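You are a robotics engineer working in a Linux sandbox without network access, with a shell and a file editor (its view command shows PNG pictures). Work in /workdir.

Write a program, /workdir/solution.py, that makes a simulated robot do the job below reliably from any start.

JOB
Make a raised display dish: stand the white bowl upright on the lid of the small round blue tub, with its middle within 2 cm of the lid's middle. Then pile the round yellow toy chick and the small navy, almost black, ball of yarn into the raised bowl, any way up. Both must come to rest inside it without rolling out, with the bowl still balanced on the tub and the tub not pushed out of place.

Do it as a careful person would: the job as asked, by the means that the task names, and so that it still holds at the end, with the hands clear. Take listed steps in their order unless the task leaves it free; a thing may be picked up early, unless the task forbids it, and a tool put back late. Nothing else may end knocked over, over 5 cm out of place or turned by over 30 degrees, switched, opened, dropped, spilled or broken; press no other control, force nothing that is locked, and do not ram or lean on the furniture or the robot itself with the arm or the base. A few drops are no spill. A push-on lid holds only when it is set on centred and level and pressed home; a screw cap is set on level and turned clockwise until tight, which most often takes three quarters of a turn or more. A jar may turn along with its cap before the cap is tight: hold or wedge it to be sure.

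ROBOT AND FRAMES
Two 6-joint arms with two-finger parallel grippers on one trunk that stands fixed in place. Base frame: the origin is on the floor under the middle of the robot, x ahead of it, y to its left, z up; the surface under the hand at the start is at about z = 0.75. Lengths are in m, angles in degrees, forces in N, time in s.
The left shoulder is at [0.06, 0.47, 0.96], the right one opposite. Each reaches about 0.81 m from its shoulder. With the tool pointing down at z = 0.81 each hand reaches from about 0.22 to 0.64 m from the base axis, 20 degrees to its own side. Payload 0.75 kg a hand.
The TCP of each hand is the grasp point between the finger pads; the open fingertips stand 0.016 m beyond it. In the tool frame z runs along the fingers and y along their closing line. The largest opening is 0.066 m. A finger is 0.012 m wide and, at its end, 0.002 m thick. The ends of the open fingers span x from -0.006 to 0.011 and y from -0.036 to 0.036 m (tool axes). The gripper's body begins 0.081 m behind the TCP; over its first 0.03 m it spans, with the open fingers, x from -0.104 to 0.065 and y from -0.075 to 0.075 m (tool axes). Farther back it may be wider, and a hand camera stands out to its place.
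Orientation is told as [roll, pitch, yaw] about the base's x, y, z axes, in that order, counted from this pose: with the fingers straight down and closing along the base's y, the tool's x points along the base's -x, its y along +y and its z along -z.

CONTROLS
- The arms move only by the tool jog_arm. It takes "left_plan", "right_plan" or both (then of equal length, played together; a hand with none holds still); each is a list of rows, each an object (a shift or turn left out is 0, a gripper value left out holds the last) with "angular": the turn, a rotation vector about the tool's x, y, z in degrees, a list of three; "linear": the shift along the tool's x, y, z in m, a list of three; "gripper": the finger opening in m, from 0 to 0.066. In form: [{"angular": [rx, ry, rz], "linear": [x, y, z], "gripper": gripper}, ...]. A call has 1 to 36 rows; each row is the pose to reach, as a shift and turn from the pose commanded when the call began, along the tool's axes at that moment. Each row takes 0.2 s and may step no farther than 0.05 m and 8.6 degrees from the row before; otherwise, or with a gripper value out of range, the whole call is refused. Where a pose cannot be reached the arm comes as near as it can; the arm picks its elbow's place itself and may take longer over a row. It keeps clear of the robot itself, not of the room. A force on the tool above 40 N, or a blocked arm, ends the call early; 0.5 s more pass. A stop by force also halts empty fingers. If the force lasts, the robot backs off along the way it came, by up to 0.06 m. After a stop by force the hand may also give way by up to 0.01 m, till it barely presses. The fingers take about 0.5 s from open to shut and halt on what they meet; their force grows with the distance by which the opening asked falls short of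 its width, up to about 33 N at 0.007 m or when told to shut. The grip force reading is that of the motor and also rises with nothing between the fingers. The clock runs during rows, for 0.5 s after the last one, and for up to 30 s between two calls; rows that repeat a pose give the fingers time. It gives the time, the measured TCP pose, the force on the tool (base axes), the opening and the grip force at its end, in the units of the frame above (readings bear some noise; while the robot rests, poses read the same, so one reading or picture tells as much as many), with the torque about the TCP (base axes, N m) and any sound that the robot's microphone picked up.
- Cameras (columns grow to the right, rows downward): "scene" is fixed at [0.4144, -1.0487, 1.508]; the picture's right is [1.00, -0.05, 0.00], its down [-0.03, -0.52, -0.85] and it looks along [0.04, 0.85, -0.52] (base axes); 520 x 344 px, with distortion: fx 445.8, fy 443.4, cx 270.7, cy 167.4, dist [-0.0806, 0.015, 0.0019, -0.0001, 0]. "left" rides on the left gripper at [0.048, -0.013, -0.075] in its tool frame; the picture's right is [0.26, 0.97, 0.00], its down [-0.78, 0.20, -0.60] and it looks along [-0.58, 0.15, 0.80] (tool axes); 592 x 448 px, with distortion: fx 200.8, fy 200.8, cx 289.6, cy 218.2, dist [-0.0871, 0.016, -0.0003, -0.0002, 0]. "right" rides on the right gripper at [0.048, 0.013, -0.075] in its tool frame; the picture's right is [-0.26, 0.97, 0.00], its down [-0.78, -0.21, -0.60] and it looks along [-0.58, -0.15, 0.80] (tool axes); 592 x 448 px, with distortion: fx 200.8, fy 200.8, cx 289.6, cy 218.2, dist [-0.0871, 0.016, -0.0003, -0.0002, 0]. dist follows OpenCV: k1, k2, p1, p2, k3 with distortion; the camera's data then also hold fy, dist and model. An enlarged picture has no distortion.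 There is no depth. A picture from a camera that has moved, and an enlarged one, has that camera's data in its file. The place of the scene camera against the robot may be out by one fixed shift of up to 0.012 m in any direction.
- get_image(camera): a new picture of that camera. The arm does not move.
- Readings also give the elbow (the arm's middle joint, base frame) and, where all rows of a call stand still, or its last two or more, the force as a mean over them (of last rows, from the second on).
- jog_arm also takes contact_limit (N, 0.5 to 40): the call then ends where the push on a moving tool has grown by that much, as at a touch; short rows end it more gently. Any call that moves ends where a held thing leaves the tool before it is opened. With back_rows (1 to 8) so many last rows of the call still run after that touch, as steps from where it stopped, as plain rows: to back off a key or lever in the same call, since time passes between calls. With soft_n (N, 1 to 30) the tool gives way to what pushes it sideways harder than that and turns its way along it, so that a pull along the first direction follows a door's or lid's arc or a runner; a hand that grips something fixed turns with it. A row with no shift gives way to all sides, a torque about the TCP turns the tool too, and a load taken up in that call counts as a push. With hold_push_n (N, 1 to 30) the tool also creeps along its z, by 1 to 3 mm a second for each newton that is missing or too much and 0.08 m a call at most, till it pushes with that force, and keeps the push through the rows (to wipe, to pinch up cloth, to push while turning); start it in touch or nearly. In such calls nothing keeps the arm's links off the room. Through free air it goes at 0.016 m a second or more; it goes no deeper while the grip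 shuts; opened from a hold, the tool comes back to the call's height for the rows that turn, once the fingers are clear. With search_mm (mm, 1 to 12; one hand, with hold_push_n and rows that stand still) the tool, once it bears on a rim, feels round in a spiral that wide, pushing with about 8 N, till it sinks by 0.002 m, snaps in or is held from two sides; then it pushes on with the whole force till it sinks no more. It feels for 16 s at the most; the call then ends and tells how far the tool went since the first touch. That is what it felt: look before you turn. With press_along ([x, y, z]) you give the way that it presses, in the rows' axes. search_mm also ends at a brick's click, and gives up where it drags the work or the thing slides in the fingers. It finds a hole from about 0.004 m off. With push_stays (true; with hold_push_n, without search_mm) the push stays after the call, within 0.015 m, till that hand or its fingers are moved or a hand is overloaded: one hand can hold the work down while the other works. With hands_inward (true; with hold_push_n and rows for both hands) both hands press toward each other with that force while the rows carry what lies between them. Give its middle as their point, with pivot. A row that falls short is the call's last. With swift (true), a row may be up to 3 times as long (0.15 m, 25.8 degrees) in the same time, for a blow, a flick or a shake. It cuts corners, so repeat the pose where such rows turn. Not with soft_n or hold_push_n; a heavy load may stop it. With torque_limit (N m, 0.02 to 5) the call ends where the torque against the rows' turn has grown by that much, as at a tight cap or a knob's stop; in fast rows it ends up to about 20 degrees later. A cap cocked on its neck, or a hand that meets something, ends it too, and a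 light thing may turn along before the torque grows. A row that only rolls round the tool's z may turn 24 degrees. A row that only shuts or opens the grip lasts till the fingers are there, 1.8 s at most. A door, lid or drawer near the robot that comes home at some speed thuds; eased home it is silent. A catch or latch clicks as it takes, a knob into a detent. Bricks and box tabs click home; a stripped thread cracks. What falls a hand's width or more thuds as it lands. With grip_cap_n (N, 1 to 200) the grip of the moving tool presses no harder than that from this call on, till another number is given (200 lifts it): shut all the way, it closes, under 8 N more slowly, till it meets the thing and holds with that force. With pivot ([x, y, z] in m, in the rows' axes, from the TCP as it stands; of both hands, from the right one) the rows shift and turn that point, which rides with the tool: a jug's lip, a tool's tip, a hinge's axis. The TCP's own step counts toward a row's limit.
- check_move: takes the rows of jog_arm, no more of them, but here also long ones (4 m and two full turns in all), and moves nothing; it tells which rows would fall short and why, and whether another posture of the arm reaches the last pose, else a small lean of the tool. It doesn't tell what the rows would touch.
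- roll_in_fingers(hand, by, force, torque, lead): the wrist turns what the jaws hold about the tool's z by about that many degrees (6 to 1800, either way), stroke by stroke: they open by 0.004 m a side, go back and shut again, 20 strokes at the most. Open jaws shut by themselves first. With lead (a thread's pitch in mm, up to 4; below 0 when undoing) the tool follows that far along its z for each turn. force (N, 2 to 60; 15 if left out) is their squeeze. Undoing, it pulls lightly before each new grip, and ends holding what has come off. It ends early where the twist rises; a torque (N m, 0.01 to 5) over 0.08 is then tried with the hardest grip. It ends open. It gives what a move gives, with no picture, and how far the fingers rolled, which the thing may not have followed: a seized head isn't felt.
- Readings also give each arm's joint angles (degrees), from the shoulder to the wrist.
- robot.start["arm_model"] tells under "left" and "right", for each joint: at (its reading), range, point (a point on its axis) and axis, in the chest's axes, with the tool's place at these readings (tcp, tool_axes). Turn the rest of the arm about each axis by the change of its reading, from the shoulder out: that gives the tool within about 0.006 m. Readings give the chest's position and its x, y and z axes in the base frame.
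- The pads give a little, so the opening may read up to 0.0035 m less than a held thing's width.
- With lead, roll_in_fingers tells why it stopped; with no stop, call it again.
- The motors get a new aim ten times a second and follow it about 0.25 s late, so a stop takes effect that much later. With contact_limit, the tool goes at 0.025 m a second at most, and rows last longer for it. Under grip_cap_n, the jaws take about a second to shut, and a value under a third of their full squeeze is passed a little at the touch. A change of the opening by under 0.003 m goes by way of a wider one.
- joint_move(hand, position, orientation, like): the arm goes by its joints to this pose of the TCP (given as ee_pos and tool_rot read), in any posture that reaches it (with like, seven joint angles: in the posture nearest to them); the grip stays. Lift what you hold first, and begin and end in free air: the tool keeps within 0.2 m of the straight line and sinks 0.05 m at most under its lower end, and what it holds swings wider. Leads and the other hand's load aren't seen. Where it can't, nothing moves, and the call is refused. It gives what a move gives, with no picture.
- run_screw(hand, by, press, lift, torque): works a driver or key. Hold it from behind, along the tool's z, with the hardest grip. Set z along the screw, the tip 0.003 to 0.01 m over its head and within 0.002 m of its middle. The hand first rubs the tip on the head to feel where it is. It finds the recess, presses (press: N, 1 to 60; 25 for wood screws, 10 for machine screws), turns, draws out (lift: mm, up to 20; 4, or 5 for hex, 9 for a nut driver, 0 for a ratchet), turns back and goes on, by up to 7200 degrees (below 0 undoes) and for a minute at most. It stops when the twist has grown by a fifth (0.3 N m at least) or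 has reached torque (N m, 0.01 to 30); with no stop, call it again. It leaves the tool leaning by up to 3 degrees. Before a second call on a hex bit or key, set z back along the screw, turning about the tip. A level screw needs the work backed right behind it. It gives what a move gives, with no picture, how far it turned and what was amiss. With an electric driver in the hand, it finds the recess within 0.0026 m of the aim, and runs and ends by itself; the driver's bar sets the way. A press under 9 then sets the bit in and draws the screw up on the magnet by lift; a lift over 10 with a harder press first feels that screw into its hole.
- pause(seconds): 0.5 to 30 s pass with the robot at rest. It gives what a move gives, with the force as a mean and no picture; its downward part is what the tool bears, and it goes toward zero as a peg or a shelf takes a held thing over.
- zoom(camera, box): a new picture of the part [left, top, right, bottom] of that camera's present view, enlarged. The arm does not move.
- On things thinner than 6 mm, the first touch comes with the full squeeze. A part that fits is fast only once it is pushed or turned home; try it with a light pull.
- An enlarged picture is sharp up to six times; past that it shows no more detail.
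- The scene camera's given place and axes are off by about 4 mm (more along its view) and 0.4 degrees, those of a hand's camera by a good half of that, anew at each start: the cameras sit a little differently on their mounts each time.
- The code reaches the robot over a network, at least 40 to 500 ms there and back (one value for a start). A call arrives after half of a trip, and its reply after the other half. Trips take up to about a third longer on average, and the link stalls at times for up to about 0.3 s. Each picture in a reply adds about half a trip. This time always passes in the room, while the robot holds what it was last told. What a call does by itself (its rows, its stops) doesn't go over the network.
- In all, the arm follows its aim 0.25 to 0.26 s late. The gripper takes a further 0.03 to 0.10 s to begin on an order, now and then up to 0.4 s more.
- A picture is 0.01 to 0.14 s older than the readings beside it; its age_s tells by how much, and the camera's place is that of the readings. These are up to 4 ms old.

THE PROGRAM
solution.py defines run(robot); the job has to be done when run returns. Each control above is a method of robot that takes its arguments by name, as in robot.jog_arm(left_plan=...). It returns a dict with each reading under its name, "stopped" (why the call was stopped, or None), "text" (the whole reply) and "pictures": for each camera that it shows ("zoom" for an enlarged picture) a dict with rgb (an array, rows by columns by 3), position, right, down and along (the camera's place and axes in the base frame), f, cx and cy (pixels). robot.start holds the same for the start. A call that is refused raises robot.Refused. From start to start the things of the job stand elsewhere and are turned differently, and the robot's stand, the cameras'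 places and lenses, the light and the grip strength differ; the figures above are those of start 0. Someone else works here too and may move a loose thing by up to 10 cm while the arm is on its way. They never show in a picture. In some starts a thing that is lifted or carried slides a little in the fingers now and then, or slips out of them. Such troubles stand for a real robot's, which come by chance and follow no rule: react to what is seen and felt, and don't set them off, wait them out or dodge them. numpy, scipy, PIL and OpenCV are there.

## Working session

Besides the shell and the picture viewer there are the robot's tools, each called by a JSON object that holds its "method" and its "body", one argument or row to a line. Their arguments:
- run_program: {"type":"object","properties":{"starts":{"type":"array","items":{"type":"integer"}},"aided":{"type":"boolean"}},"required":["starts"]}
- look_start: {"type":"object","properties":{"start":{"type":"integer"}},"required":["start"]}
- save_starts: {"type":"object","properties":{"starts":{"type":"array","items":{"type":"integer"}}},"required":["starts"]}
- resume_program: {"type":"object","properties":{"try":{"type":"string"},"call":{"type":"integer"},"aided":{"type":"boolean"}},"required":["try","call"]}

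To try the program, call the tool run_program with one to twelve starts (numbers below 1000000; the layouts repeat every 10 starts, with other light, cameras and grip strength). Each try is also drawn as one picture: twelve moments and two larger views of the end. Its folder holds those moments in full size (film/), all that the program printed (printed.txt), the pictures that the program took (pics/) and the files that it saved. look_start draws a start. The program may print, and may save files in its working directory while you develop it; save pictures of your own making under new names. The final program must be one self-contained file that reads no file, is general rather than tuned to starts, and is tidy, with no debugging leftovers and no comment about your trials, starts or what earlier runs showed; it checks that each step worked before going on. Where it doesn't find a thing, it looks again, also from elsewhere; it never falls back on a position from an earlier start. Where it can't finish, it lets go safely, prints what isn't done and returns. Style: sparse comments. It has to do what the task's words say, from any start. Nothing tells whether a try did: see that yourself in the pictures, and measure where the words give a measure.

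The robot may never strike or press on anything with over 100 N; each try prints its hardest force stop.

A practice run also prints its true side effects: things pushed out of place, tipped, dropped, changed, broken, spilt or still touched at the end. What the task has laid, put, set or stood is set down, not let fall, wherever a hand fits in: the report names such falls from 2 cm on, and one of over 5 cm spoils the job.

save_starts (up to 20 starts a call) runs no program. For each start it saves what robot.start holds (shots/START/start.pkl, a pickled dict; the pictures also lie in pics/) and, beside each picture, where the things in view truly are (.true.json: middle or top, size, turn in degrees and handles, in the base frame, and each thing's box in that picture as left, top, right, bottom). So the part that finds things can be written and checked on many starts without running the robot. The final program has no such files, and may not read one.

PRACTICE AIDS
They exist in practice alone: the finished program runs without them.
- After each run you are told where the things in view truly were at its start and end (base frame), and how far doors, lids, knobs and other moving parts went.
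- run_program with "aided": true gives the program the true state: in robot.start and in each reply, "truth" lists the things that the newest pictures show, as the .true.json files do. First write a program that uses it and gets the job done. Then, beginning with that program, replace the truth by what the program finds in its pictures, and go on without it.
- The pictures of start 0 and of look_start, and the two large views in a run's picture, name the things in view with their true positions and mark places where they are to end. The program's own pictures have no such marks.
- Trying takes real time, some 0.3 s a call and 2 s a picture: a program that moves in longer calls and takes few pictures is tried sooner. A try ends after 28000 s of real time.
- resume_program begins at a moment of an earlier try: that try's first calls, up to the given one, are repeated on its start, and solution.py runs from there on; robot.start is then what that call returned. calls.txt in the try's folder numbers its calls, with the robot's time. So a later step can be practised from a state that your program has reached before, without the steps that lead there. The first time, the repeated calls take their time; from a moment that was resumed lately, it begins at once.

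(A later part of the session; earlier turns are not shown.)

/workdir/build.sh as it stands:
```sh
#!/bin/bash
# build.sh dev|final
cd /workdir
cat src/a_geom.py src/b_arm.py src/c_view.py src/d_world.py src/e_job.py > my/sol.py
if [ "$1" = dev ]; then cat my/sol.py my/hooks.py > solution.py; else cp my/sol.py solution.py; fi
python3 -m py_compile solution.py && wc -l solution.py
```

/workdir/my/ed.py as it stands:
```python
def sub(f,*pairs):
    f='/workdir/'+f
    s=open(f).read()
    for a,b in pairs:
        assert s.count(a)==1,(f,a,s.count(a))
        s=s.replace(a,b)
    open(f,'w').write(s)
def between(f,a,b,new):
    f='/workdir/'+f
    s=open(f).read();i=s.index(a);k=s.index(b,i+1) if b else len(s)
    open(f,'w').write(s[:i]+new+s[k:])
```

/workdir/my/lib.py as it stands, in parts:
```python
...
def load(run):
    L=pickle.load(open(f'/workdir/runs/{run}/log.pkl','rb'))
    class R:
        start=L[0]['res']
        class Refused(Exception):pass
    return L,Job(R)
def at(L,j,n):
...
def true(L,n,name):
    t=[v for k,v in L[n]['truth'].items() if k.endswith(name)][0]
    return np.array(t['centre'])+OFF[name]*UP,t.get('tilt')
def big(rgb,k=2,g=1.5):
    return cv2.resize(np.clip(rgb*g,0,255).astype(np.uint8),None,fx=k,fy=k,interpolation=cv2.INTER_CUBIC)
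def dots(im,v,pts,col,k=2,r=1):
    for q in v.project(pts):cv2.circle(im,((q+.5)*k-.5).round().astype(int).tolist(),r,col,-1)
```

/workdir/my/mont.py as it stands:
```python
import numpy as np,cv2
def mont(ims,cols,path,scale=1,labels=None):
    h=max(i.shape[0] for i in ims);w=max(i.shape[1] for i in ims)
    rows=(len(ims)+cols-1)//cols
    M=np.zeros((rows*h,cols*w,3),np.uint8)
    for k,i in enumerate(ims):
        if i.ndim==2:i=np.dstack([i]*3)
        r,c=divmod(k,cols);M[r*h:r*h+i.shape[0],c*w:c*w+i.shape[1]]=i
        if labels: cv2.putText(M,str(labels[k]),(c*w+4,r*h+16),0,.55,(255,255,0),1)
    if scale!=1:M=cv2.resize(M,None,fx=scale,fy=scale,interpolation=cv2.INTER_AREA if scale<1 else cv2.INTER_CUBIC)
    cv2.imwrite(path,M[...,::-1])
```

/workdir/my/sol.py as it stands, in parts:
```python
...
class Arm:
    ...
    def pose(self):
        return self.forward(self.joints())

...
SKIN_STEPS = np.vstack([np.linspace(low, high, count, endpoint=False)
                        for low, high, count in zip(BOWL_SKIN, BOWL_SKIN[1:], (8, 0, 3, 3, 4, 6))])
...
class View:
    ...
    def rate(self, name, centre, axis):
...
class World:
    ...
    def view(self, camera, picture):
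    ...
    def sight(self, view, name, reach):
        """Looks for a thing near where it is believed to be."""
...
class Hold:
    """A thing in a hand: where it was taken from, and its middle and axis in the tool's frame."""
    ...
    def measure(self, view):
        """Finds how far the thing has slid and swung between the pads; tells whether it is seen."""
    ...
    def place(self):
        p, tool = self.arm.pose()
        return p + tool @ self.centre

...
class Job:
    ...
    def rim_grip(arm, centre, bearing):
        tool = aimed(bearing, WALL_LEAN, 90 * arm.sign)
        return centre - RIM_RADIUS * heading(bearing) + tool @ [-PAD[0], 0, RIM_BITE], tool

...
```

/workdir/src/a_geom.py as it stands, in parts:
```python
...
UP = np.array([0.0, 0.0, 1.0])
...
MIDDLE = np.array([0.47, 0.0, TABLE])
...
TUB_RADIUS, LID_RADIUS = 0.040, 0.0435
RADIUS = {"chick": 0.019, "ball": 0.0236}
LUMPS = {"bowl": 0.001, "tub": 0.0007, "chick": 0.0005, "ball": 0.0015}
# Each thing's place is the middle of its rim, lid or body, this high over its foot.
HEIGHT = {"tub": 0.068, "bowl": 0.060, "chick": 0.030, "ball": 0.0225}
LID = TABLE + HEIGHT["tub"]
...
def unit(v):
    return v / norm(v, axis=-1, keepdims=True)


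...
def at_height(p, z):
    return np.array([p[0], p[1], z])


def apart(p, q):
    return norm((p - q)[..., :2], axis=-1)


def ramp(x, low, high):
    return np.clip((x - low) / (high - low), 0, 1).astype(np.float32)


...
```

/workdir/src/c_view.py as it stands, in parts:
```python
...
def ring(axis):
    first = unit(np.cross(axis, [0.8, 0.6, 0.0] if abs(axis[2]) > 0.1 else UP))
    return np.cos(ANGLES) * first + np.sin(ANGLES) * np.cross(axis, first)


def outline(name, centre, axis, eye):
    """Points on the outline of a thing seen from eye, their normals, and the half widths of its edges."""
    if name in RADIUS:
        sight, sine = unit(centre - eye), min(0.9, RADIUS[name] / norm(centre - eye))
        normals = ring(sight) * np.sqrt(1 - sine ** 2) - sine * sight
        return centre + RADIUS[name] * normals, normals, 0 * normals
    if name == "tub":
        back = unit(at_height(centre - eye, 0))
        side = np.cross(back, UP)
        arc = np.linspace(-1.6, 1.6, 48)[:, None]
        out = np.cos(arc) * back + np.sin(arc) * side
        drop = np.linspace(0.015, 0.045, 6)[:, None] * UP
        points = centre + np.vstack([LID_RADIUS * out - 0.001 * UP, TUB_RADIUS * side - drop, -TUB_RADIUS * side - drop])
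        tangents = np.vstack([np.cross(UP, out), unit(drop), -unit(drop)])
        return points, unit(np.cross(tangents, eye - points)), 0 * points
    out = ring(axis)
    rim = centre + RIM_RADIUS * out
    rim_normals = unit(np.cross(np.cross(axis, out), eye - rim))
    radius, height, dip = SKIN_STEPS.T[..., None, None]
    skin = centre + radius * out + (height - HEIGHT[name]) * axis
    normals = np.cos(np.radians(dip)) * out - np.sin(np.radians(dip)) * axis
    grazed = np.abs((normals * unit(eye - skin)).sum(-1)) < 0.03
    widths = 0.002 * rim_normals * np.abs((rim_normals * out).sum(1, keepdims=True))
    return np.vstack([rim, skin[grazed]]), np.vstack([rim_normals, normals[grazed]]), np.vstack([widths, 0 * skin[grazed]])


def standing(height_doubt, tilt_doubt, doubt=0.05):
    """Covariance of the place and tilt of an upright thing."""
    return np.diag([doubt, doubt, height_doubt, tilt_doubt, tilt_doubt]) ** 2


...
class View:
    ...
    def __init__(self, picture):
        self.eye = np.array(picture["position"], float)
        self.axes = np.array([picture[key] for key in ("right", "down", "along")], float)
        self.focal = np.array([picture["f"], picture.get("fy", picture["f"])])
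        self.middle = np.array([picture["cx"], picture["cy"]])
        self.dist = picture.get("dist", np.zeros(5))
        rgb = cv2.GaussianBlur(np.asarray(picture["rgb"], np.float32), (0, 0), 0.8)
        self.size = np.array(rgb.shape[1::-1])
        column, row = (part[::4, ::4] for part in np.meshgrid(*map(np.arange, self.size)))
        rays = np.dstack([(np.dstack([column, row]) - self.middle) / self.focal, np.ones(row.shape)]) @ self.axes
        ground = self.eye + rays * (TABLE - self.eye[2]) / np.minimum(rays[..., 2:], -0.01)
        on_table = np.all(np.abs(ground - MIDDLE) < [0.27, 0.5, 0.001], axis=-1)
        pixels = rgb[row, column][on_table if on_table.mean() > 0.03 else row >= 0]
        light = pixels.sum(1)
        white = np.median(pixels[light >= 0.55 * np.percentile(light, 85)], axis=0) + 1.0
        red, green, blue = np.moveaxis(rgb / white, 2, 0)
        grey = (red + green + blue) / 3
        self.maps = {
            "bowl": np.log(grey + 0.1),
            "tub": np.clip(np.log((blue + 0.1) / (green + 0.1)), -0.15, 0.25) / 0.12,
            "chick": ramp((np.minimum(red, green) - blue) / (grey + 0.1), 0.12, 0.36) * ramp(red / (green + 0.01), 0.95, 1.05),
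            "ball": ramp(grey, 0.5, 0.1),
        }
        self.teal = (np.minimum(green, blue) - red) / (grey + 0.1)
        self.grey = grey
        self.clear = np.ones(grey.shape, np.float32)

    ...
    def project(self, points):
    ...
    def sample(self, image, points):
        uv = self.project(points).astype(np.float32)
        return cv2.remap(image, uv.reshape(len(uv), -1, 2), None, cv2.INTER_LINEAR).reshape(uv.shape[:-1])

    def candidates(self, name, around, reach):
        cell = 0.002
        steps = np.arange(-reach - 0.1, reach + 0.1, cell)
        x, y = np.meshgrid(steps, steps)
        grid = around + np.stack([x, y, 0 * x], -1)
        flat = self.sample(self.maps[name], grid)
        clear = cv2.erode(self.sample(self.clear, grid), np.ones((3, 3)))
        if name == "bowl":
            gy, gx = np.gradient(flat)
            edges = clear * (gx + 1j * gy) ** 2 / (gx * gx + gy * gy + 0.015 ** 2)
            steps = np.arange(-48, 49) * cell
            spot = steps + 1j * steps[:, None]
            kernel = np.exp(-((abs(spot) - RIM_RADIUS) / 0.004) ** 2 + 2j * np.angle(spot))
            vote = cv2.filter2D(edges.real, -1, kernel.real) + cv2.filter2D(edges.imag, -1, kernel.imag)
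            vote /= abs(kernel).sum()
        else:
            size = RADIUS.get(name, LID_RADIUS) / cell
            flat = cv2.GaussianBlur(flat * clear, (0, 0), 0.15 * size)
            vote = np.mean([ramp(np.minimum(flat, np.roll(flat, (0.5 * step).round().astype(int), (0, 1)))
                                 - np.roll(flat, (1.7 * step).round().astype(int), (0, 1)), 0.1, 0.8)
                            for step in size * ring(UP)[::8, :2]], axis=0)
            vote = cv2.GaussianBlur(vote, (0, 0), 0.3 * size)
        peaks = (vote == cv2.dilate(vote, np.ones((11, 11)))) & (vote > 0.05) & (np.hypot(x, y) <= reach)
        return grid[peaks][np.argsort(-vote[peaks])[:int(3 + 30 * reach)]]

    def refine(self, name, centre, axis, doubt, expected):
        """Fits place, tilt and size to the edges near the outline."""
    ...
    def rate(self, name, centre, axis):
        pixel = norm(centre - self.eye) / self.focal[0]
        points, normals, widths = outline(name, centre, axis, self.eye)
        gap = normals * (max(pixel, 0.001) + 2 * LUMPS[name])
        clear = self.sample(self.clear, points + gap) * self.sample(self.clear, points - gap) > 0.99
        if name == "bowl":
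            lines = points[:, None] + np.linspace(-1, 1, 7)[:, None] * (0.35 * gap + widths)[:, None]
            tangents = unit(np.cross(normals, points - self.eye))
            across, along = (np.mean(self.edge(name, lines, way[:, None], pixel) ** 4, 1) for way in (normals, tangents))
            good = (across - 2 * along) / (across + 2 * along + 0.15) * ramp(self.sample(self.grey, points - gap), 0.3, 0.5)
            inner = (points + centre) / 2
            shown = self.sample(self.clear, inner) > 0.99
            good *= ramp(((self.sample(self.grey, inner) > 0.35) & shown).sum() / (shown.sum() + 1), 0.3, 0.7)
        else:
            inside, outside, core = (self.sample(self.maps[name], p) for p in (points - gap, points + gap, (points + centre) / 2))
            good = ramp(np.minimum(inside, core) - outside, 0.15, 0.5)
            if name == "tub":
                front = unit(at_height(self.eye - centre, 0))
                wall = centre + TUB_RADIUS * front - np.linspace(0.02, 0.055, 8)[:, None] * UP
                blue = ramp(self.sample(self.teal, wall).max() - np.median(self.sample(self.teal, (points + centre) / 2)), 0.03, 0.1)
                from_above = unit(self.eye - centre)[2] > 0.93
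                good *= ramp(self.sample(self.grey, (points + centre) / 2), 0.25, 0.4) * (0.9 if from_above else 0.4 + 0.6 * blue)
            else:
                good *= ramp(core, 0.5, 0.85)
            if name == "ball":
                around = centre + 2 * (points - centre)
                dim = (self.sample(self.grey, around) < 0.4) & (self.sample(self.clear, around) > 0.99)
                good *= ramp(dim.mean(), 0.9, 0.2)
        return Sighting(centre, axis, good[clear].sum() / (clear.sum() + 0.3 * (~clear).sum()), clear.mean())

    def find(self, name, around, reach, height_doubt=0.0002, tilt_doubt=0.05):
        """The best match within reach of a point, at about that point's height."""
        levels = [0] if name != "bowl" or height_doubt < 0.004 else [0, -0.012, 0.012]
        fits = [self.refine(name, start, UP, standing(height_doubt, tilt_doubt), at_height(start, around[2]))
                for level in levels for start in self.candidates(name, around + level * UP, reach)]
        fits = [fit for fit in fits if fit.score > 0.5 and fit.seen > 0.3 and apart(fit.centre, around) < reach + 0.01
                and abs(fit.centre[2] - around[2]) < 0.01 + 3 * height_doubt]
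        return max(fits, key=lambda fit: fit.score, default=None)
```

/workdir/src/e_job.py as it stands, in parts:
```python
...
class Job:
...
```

View /workdir/my/v1.png

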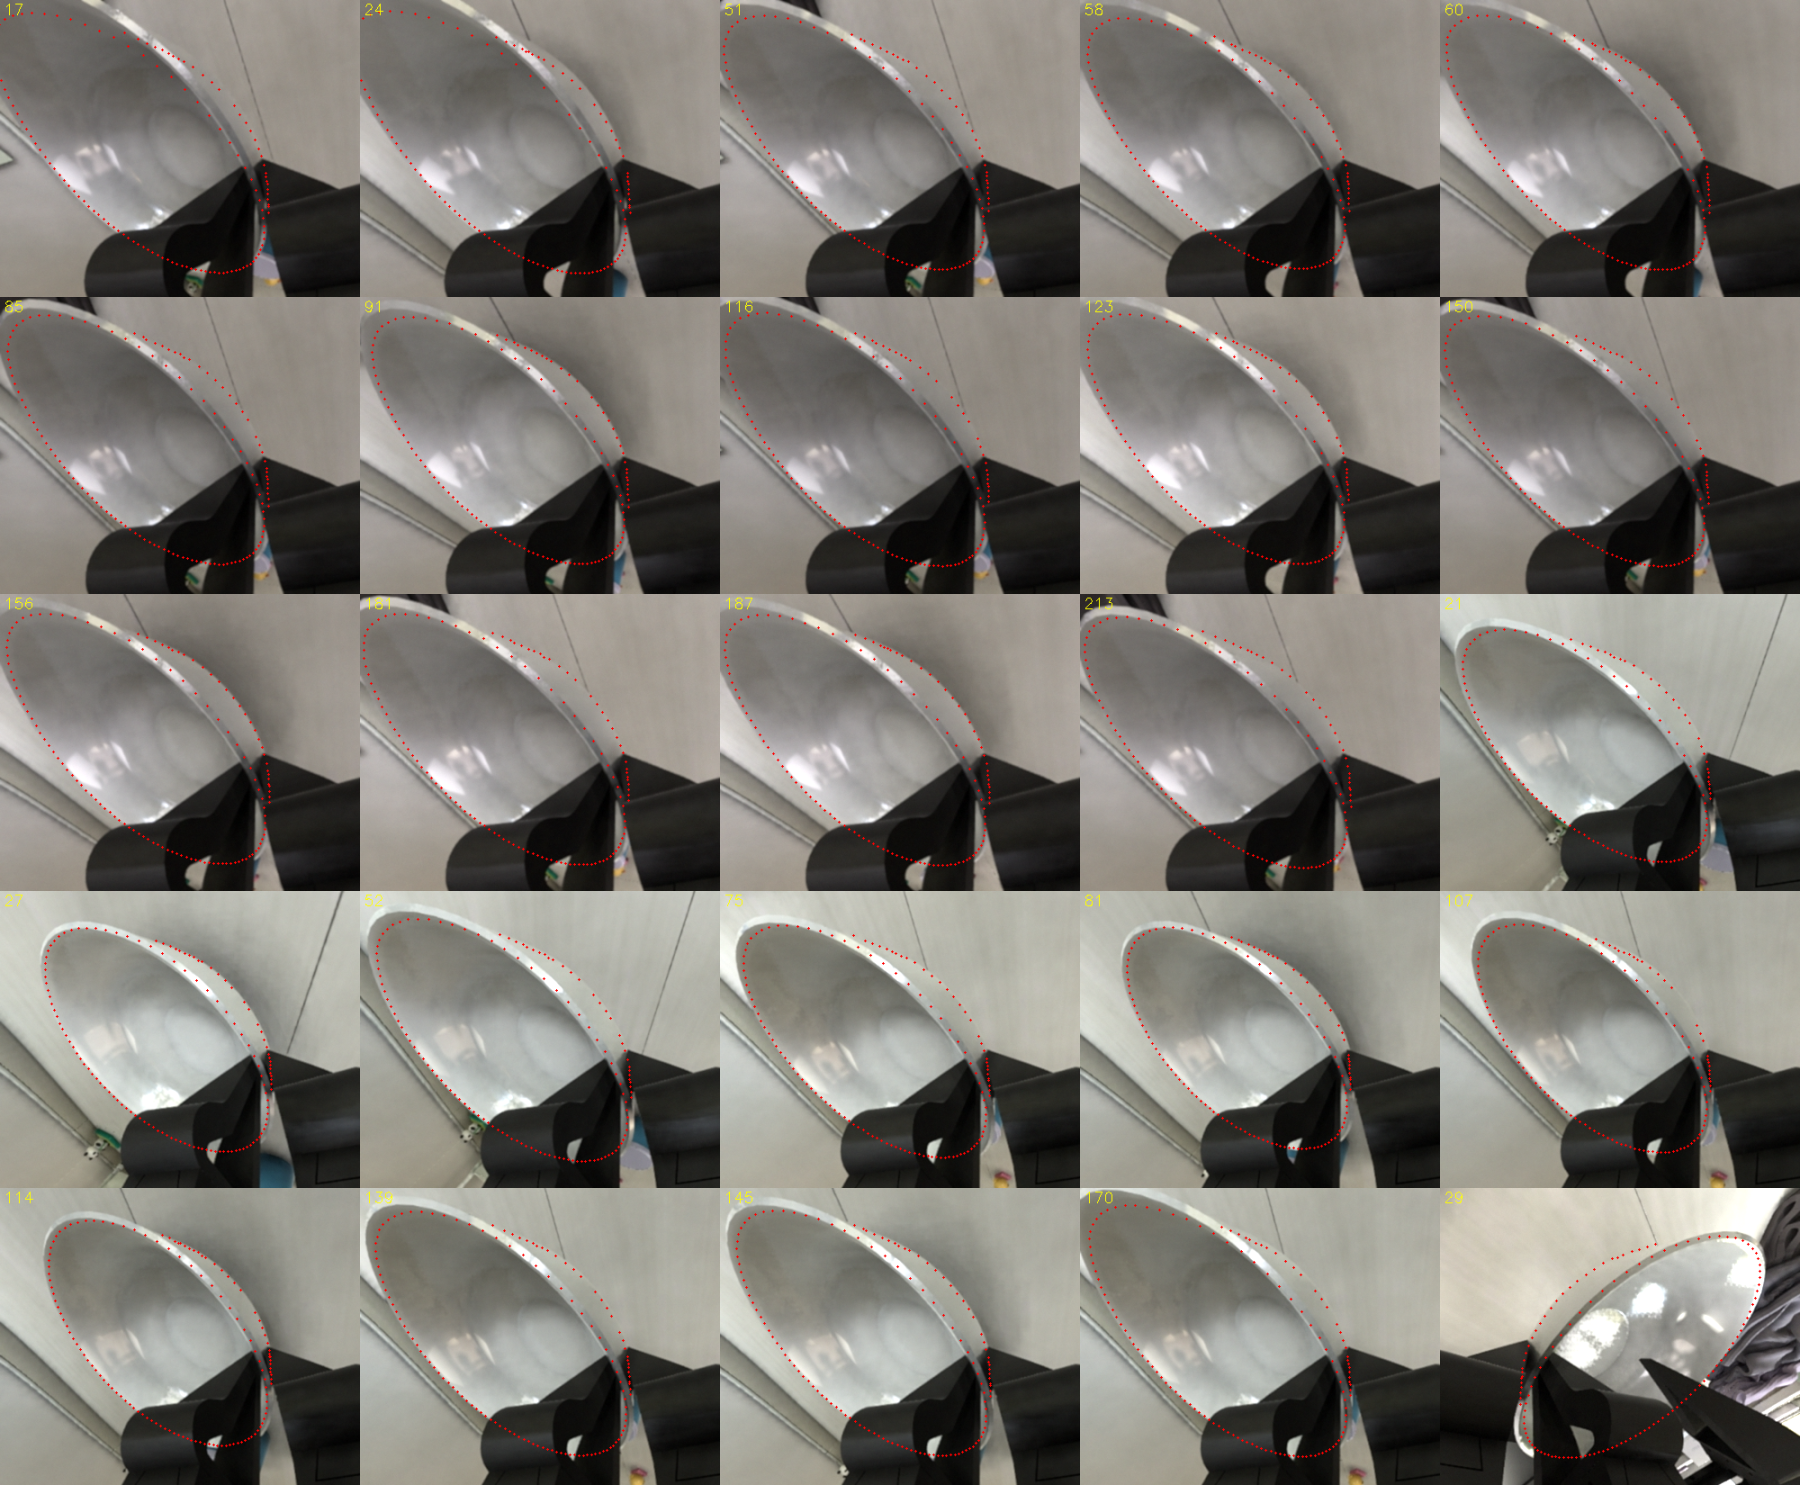

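```bash
cd /workdir && nproc && cat > my/h2.py <<'E'
import sys;sys.path.insert(0,'/workdir/my')
from lib import *
import sol
from multiprocessing import Pool
V=[]
for run in ('008_start0','008_start6','008_start3'):
    L,j=load(run)
    for n in [i for i,e in enumerate(L) if 'hold' in e and e['hold'][0]=='bowl'][::3]:V.append((L,j,n))
base=sol.SKIN_STEPS.copy()
def f(a):
    sol.RIM_RADIUS=a[0];sol.SKIN_STEPS=base+[a[1],0,0];S=[];E=[]
    for L,j,n in V:
        v,rgb=at(L,j,n);arm=j.arms[v.camera]
        h=Hold(arm,'bowl',np.zeros(3),*j.rim_grip(arm,np.zeros(3),0));h.measure(v)
        S.append(v.rate('bowl',h.place(),arm.pose()[1]@h.axis).score);E.append((h.place()-true(L,n,'bowl')[0])*1000)
    return a,round(np.mean(S),3),np.mean(E,0),np.std(E,0)
for r in map(f,[(r,d) for r in (.082,.0835,.085) for d in (-.001,0,.001)]):print(*r)
E
python3 my/h2.py
```

```text
2
(0.082, -0.001) 0.575 [ 4.1  1.  -1.1] [2.5 3.9 0.9]
(0.082, 0) 0.582 [ 4.7  1.1 -1.8] [2.4 4.2 1.1]
(0.082, 0.001) 0.574 [ 5.   1.2 -1.8] [2.6 4.3 1.2]
(0.0835, -0.001) 0.51 [ 5.8  1.4 -2.1] [3.  4.1 1.2]
(0.0835, 0) 0.563 [ 5.6  1.4 -1.9] [2.7 4.3 0.8]
(0.0835, 0.001) 0.579 [ 6.   1.4 -2.2] [3.1 4.3 1.2]
(0.085, -0.001) 0.491 [ 8.2  2.  -4.9] [4.  5.4 6.3]
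(0.085, 0) 0.492 [ 7.4  1.9 -2.7] [3.1 4.8 1. ]
(0.085, 0.001) 0.543 [ 7.2  1.8 -2.7] [3.2 4.7 1.1]
```

```bash
cd /workdir && cat > my/t1.py <<'E'
import sys;sys.path.insert(0,'/workdir/my')
from lib import *
from multiprocessing import Pool
cv2.setNumThreads(1)
def f(i):
    S=pickle.load(open(f'shots/{i}/start.pkl','rb'))
    T={t['name'].split()[-1]:np.array(t['centre']) for c in('scene','left','right') for t in json.load(open(f'shots/{i}/pics/000_{c}.true.json'))['things']}
    class R:start=S
    j=Job(R);w=j.world;v=w.view('scene',S['pictures']['scene']);o={}
    for n in HEIGHT:
        a=MIDDLE+HEIGHT[n]*UP
        fits=[v.refine(n,s,UP,standing(.0002,.05),s) for s in v.candidates(n,a,.6)]
        good=[x for x in fits if apart(x.centre,T[n])<.035];bad=[x for x in fits if apart(x.centre,T[n])>.05 and x.centre[0]>.2 and x.seen>.3]
        g=max(good,key=lambda x:x.score,default=None)
        o[n]=(g.score if g else 0,max([x.score for x in bad],default=0),*((g.centre-T[n])[:2] if g else (9,9)))
    return o
with Pool(2) as p:O=p.map(f,range(60))
for n in HEIGHT:
    A=np.array([o[n] for o in O]);B=np.array([o['tub'] for o in O]);rel=(A-B)[:,2:]*1000
    with np.printoptions(precision=2):print(n,'true',np.sort(A[:,0])[:4],np.argsort(A[:,0])[:4],'false',np.sort(A[:,1])[-3:],np.argsort(A[:,1])[-3:],'rel',rel.mean(0),rel.std(0),abs(rel).max(0))
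E
OMP_NUM_THREADS=1 python3 my/t1.py; cat > my/o1.py <<'E'
import sys;sys.path.insert(0,'/workdir/my')
from lib import *
ims=[]
for run in ('008_start0','008_start6'):
    L,j=load(run)
    for n,e in enumerate(L):
        if e['name']=='get_image' and e['kw']['camera']=='left' and e['state']['right_width']<.01:
            v,rgb=at(L,j,n);arm=j.arms['right'];w=j.world
            h=Hold(arm,'bowl',np.zeros(3),*j.rim_grip(arm,np.zeros(3),0));c=h.place();ax=arm.pose()[1]@h.axis
            s=w.sight(v,'tub',.12)
            side=unit(np.cross(c-v.eye,UP))
            fits=[v.refine('bowl',c+a*side+b*UP,ax,standing(.015,2,.012),c) for a in (-.012,0,.012) for b in (-.02,-.01,0,.01)]
            b=max(fits,key=lambda x:x.score)
            et=(s.centre-true(L,n,'tub')[0])*1000;eb=(b.centre-true(L,n,'bowl')[0])*1000
            print(run,n,'tub %.2f'%s.score,et,'bowl %.2f %.2f'%(b.score,b.seen),eb,'rel',eb-et)
            im=big(rgb,2,1.5);dots(im,v,outline('bowl',b.centre,b.axis,v.eye)[0],(255,0,0));dots(im,v,outline('tub',s.centre,UP,v.eye)[0],(0,255,0));ims.append(im[130:500,380:760])
mont(ims,4,'/workdir/my/v1.png',1,['']*20)
E
python3 my/o1.py
```

```text
tub true [0.77 0.92 0.93 0.94] [24 55 10 34] false [0.35 0.36 0.37] [46  4 26] rel [0. 0.] [0. 0.] [0. 0.]
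bowl true [0.6  0.65 0.67 0.68] [18 17 27 47] false [0.53 0.54 0.55] [40 38 15] rel [0.25 0.97] [2.26 3.12] [5.36 7.9 ]
chick true [0.56 0.85 0.86 0.89] [ 0 23 40  9] false [0.   0.   0.01] [57 59 46] rel [ 0.06 -0.23] [1.45 3.19] [ 3.4  14.57]
ball true [0.53 0.94 0.96 0.98] [30 43  8 46] false [0.59 0.6  0.87] [45 41 57] rel [ 2.   -0.27] [1.69 2.69] [ 5.65 15.99]Traceback (most recent call last):
  File "/workdir/my/o1.py", line 14, in <module>
    et=(s.centre-true(L,n,'tub')[0])*1000;eb=(b.centre-true(L,n,'bowl')[0])*1000
        ^^^^^^^^
AttributeError: 'NoneType' object has no attribute 'centre'
```

View /workdir/my/v1.png

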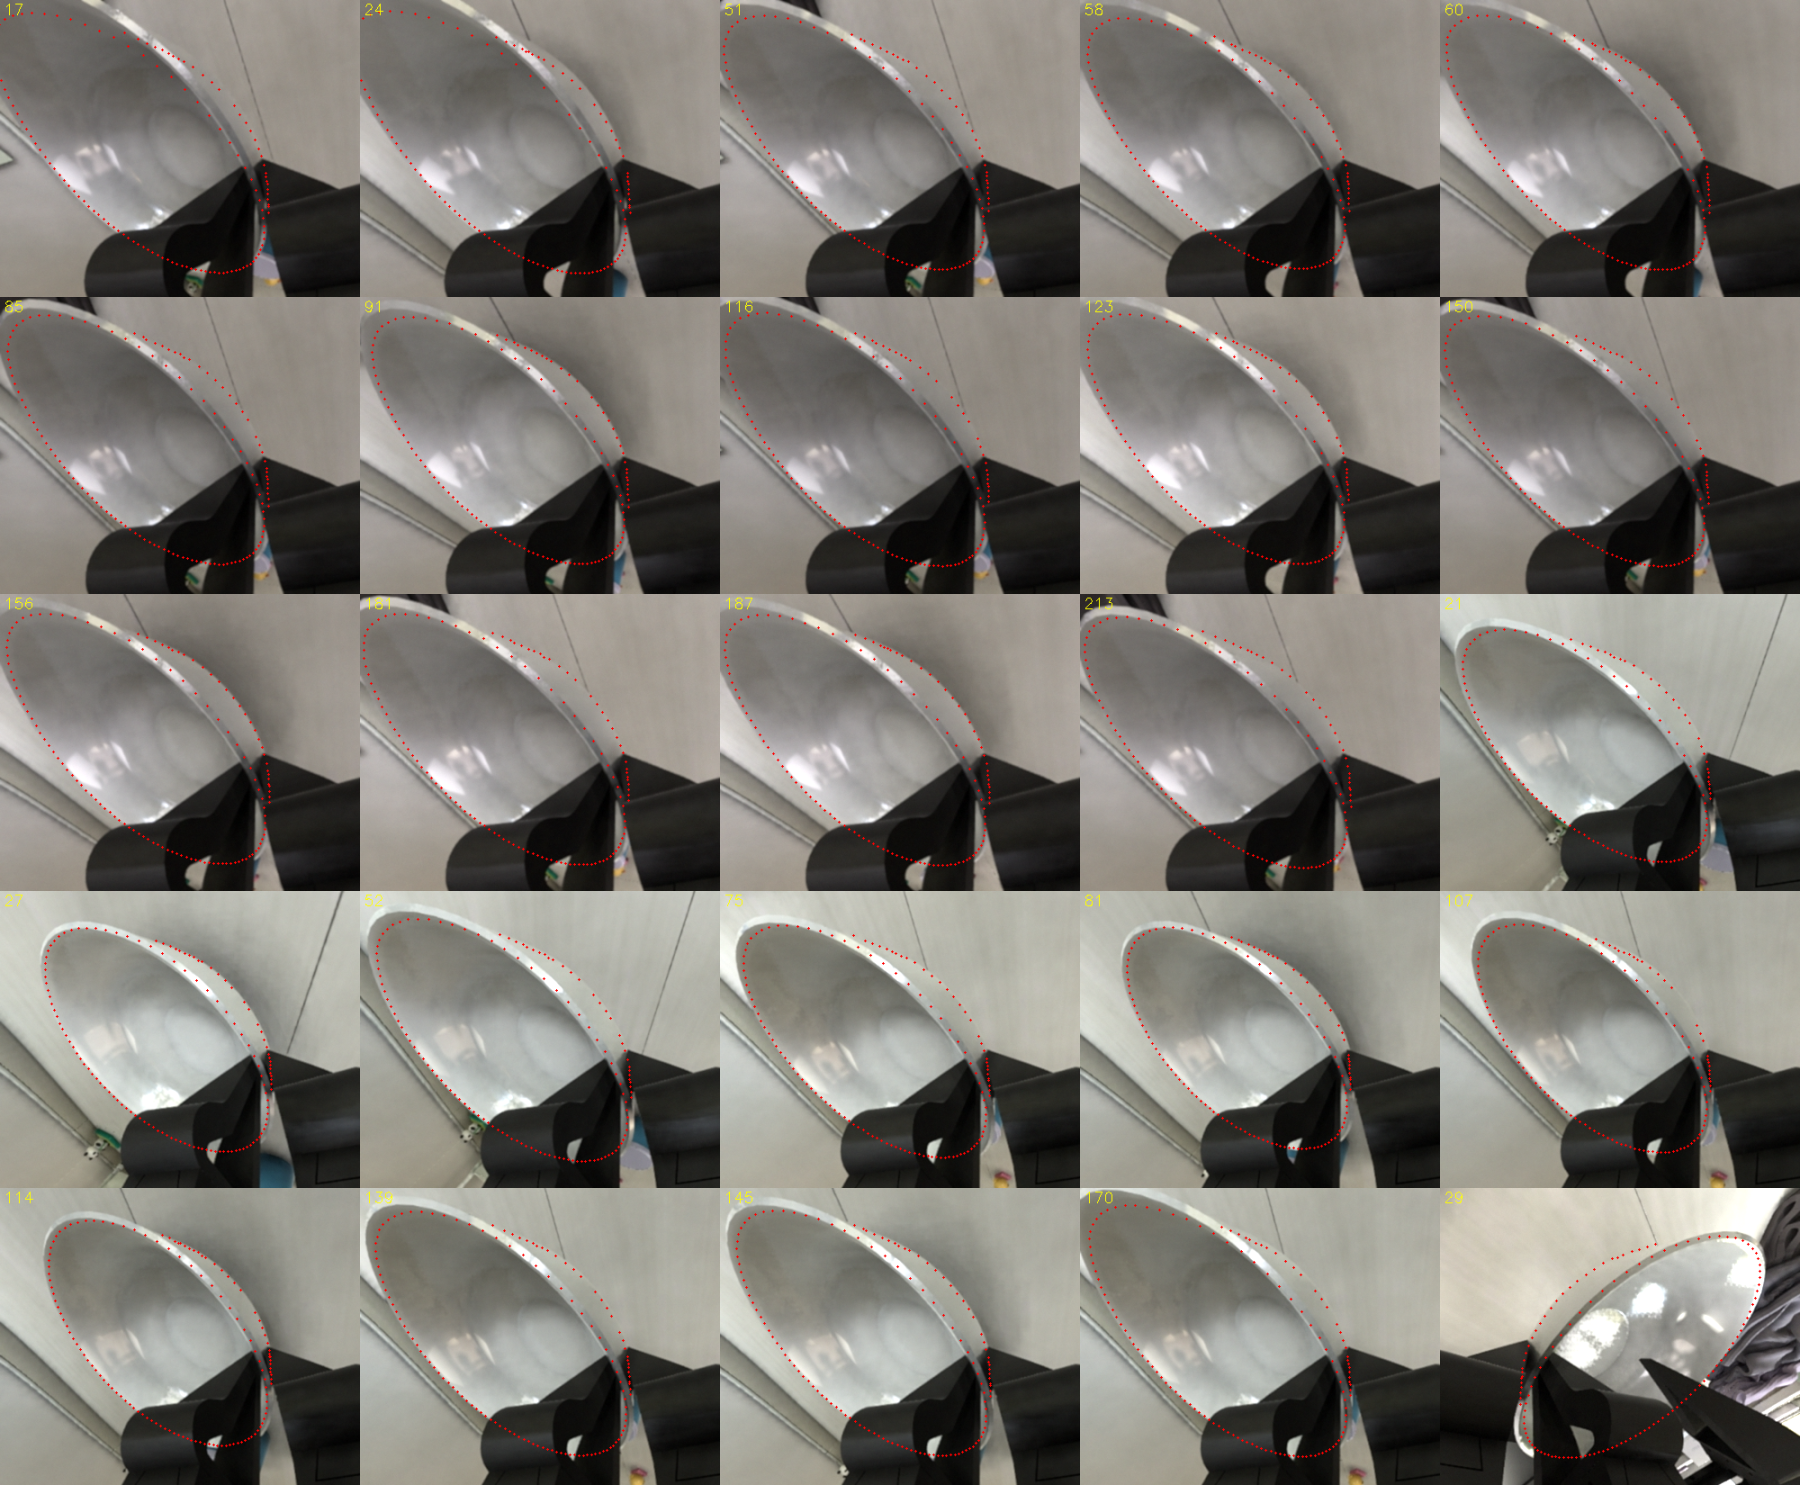

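```bash
cd /workdir && python3 - <<'E'
import sys;sys.path.insert(0,'/workdir/my')
from lib import *
ims=[]
for run,n in (('008_start0',20),('008_start6',23)):
    L,j=load(run);v,rgb=at(L,j,n);w=j.world
    C=v.candidates('tub',w['tub'],.13);print((C-w['tub'])*1000)
    im=big(rgb,4,1.5)
    for c in list(C)+[w['tub']]:
        s=v.refine('tub',c,UP,standing(.01,.05),c);pts=outline('tub',s.centre,UP,v.eye)[0]
        print('%.2f %.2f'%(s.score,s.seen),(s.centre-w['tub'])*1000,'grey %.2f'%np.median(v.sample(v.grey,(pts+s.centre)/2)));dots(im,v,pts,(0,255,0),4)
    u=(v.project(w['tub'])*4).astype(int);sl=np.s_[u[1]-280:u[1]+200,u[0]-280:u[0]+280]
    m=big(np.dstack([(v.maps['tub']+1.25)*76]*3),4,1)
    ims+=[im[sl],m[sl],big(np.dstack([(v.teal+.2)*300]*3),4,1)[sl]]
mont(ims,3,'/workdir/my/v1.png',1,['']*20)
E
```

```text
[[-22.  74.   0.]
 [ 62.  20.   0.]]
0.13 1.00 [-39.4  88.8  -3. ] grey 0.64
0.30 1.00 [50.3 -3.2 -5.5] grey 0.86
0.90 1.00 [ 3.2  3.9 -3.3] grey 1.01
[[ -18.   68.    0.]
 [  24. -114.    0.]]
0.10 1.00 [-37.5  84.5  -3.1] grey 0.55
0.07 1.00 [ 10.5 -99.2  -0.1] grey 0.93
0.22 1.00 [ 0.7 -6.8 -6.3] grey 1.08
```

View /workdir/my/v1.png

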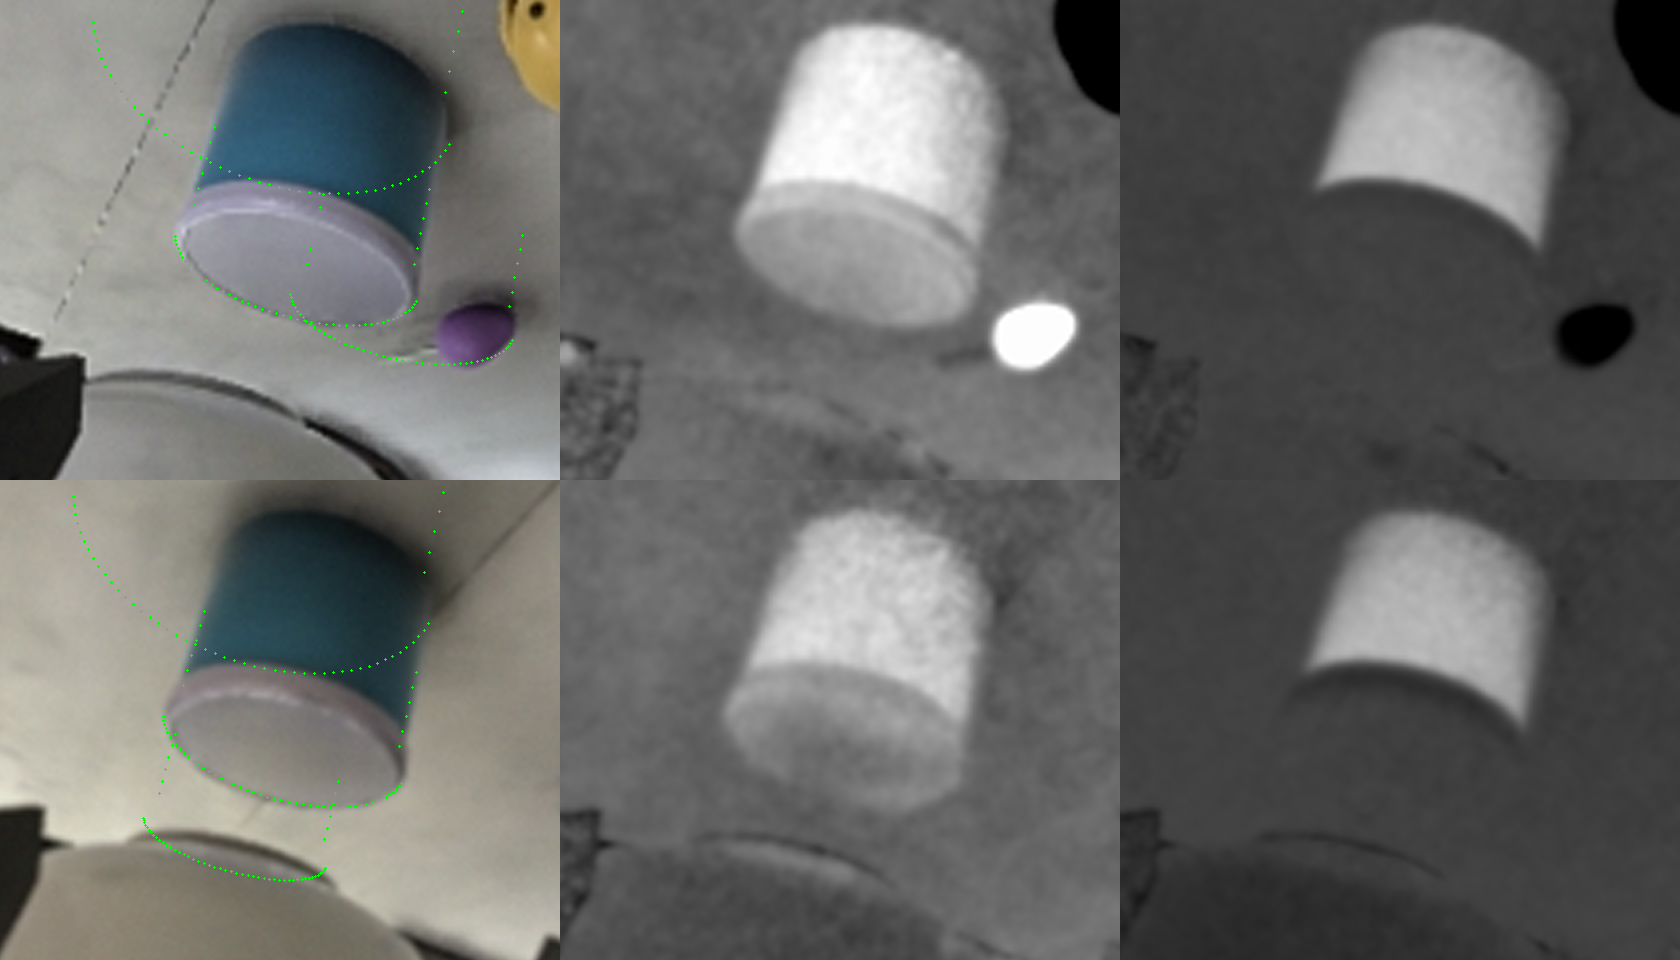

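```bash
cd /workdir && python3 - <<'E'
import sys;sys.path.insert(0,'my')
from ed import *
between('src/c_view.py','    if name == "tub":\n        back','    out = ring(axis)','''    if name in ("tub", "wall"):
        back = unit(at_height(centre - eye, 0))
        side = np.cross(back, UP)
        arc = np.linspace(-1.6, 1.6, 48)[:, None] if name == "tub" else np.linspace(2.0, 2 * np.pi - 2.0, 16)[:, None]
        out = np.cos(arc) * back + np.sin(arc) * side
        drop = np.linspace(0.015, 0.045, 8)[:, None] * UP
        pieces = [(TUB_RADIUS * side - drop, unit(drop)), (-TUB_RADIUS * side - drop, -unit(drop))]
        if name == "tub":
            pieces += [(LID_RADIUS * out - 0.001 * UP, np.cross(UP, out))]
        else:
            pieces += [(LID_RADIUS * out - 0.009 * UP, np.cross(out, UP)), (0.039 * out - 0.066 * UP, np.cross(UP, out))]
        points, tangents = map(np.vstack, zip(*pieces))
        return centre + points, unit(np.cross(tangents, eye - centre - points)), 0 * points
''')
sub('src/a_geom.py',('"tub": 0.0007,','"tub": 0.0007, "wall": 0.001,'))
sub('src/c_view.py',('''            "chick": ramp(''','''            "wall": np.clip((np.minimum(green, blue) - red) / (grey + 0.1) / 0.35, -0.2, 1.2),
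            "chick": ramp('''),
('''        self.teal = (np.minimum(green, blue) - red) / (grey + 0.1)
''',''),
('''                blue = ramp(self.sample(self.teal, wall).max() - np.median(self.sample(self.teal, (points + centre) / 2)), 0.03, 0.1)
''','''                teal = self.maps["wall"]
                blue = ramp(self.sample(teal, wall).max() - np.median(self.sample(teal, (points + centre) / 2)), 0.09, 0.3)
'''),
('''        else:
            size = RADIUS.get''','''        elif name == "wall":
            front = grid + 0.03 * unit((self.eye - grid) * [1, 1, 0]) - 0.037 * UP
            vote = cv2.GaussianBlur(self.sample(self.maps[name] * self.clear, front), (0, 0), 0.03 / cell)
        else:
            size = RADIUS.get'''))
between('src/c_view.py','        levels = [0] if name','        fits = [fit for','''        levels = [0, -0.012, 0.012] if name == "bowl" and height_doubt > 0.004 else [0]
        # From low down, the tub's blue wall shows better than its lid.
        parts = [name, "wall"] if name == "tub" and unit(self.eye - around)[2] < 0.7 else [name]
        fits = [self.refine(part, start, UP, standing(height_doubt, tilt_doubt), at_height(start, around[2]))
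                for part in parts for level in levels
                for start in (around + level * UP, *self.candidates(part, around + level * UP, reach))]
''')
E
./build.sh dev; python3 my/o1.py; python3 - <<'E'
import sys;sys.path.insert(0,'/workdir/my')
from lib import *
for i in range(0,60,2):
    S=pickle.load(open(f'/workdir/shots/{i}/start.pkl','rb'))
    T={t['name'].split()[-1]:np.array(t['centre']) for c in('scene','left','right') for t in json.load(open(f'/workdir/shots/{i}/pics/000_{c}.true.json'))['things']}
    class R:start=S
    j=Job(R);v=j.world.view('scene',S['pictures']['scene']);c=at_height(T['tub'],LID)
    a=v.refine('tub',c,UP,standing(.0002,.05),c);F=[v.refine('wall',s,UP,standing(.0002,.05),s) for s in v.candidates('wall',at_height(MIDDLE,LID),.6)]
    b=min(F,key=lambda f:apart(f.centre,c));back=unit(at_height(c-v.eye,0))
    print(i,'el %.0f'%np.degrees(np.arcsin(unit(v.eye-c)[2])),'%.2f %.2f false %.2f'%(a.score,b.score,max([f.score for f in F if apart(f.centre,c)>.04],default=0)),'%.1f'%((b.centre-a.centre)@back*1000),end=' | ' if i%4==0 else '\n')
E
```

```text
1183 solution.py
008_start0 20 tub 0.90 [ 2.4 -1.3 -3.2] bowl 0.58 0.66 [ 0.6  9.8 -0.5] rel [-1.8 11.1  2.7]
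008_start0 54 tub 0.83 [ 3.5 -1.7 -2.4] bowl 0.66 0.66 [ 8.4 -4.3 -5.9] rel [ 4.9 -2.7 -3.5]
008_start0 87 tub 0.72 [ 4.  -0.5 -2.4] bowl 0.66 0.69 [2.4 6.6 2.2] rel [-1.6  7.2  4.7]
008_start0 119 tub 0.77 [ 5.  -1.3 -2.5] bowl 0.69 0.71 [ 8.  -2.4 -4.9] rel [ 3.  -1.1 -2.4]
008_start0 152 tub 0.73 [ 5.  -0.5 -2. ] bowl 0.78 0.70 [ 5.5  0.9 -1.7] rel [0.5 1.4 0.4]
008_start0 183 tub 0.73 [ 5.6  0.7 -1.6] bowl 0.74 0.70 [ 4.7  2.8 -0.2] rel [-0.9  2.2  1.4]
008_start0 215 tub 0.70 [ 6.3 -0.2 -1.6] bowl 0.74 0.65 [ 8.8  2.6 -1.1] rel [2.5 2.8 0.4]
0 el 33 1.00 0.30 false 0.00 6.8 | 2 el 50 1.00 0.00 false 0.00 6.4
4 el 56 0.99 0.00 false 0.00 0.8 | 6 el 47 1.00 0.00 false 0.00 3.5
8 el 59 1.00 0.00 false 0.00 2.9 | 10 el 37 0.94 0.22 false 0.00 3.8
12 el 37 1.00 0.20 false 0.00 4.0 | 14 el 38 0.99 0.12 false 0.00 5.5
16 el 55 1.00 0.00 false 0.00 3.0 | 18 el 34 0.95 0.23 false 0.00 -5.5
20 el 50 0.97 0.00 false 0.00 3.1 | 22 el 41 1.00 0.05 false 0.00 4.4
24 el 57 0.76 0.00 false 0.00 4.8 | 26 el 44 1.00 0.00 false 0.00 4.8
28 el 44 1.00 0.00 false 0.00 2.3 | 30 el 53 0.97 0.00 false 0.00 1.5
32 el 57 1.00 0.00 false 0.00 3.3 | 34 el 50 0.93 0.00 false 0.00 3.6
36 el 41 1.00 0.00 false 0.00 4.6 | 38 el 48 0.99 0.00 false 0.00 3.2
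40 el 60 0.98 0.00 false 0.00 2.7 | 42 el 50 1.00 0.00 false 0.00 3.2
44 el 55 1.00 0.00 false 0.00 3.1 | 46 el 58 1.00 0.00 false 0.00 2.6
48 el 56 0.99 0.00 false 0.00 4.4 | 50 el 53 1.00 0.00 false 0.00 6.4
52 el 63 1.00 0.00 false 0.00 2.2 | 54 el 50 1.00 0.00 false 0.00 3.5
56 el 51 1.00 0.00 false 0.00 2.4 | 58 el 52 1.00 0.00 false 0.00 3.1Traceback (most recent call last):
  File "/workdir/my/o1.py", line 14, in <module>
    et=(s.centre-true(L,n,'tub')[0])*1000;eb=(b.centre-true(L,n,'bowl')[0])*1000
        ^^^^^^^^
AttributeError: 'NoneType' object has no attribute 'centre'
```

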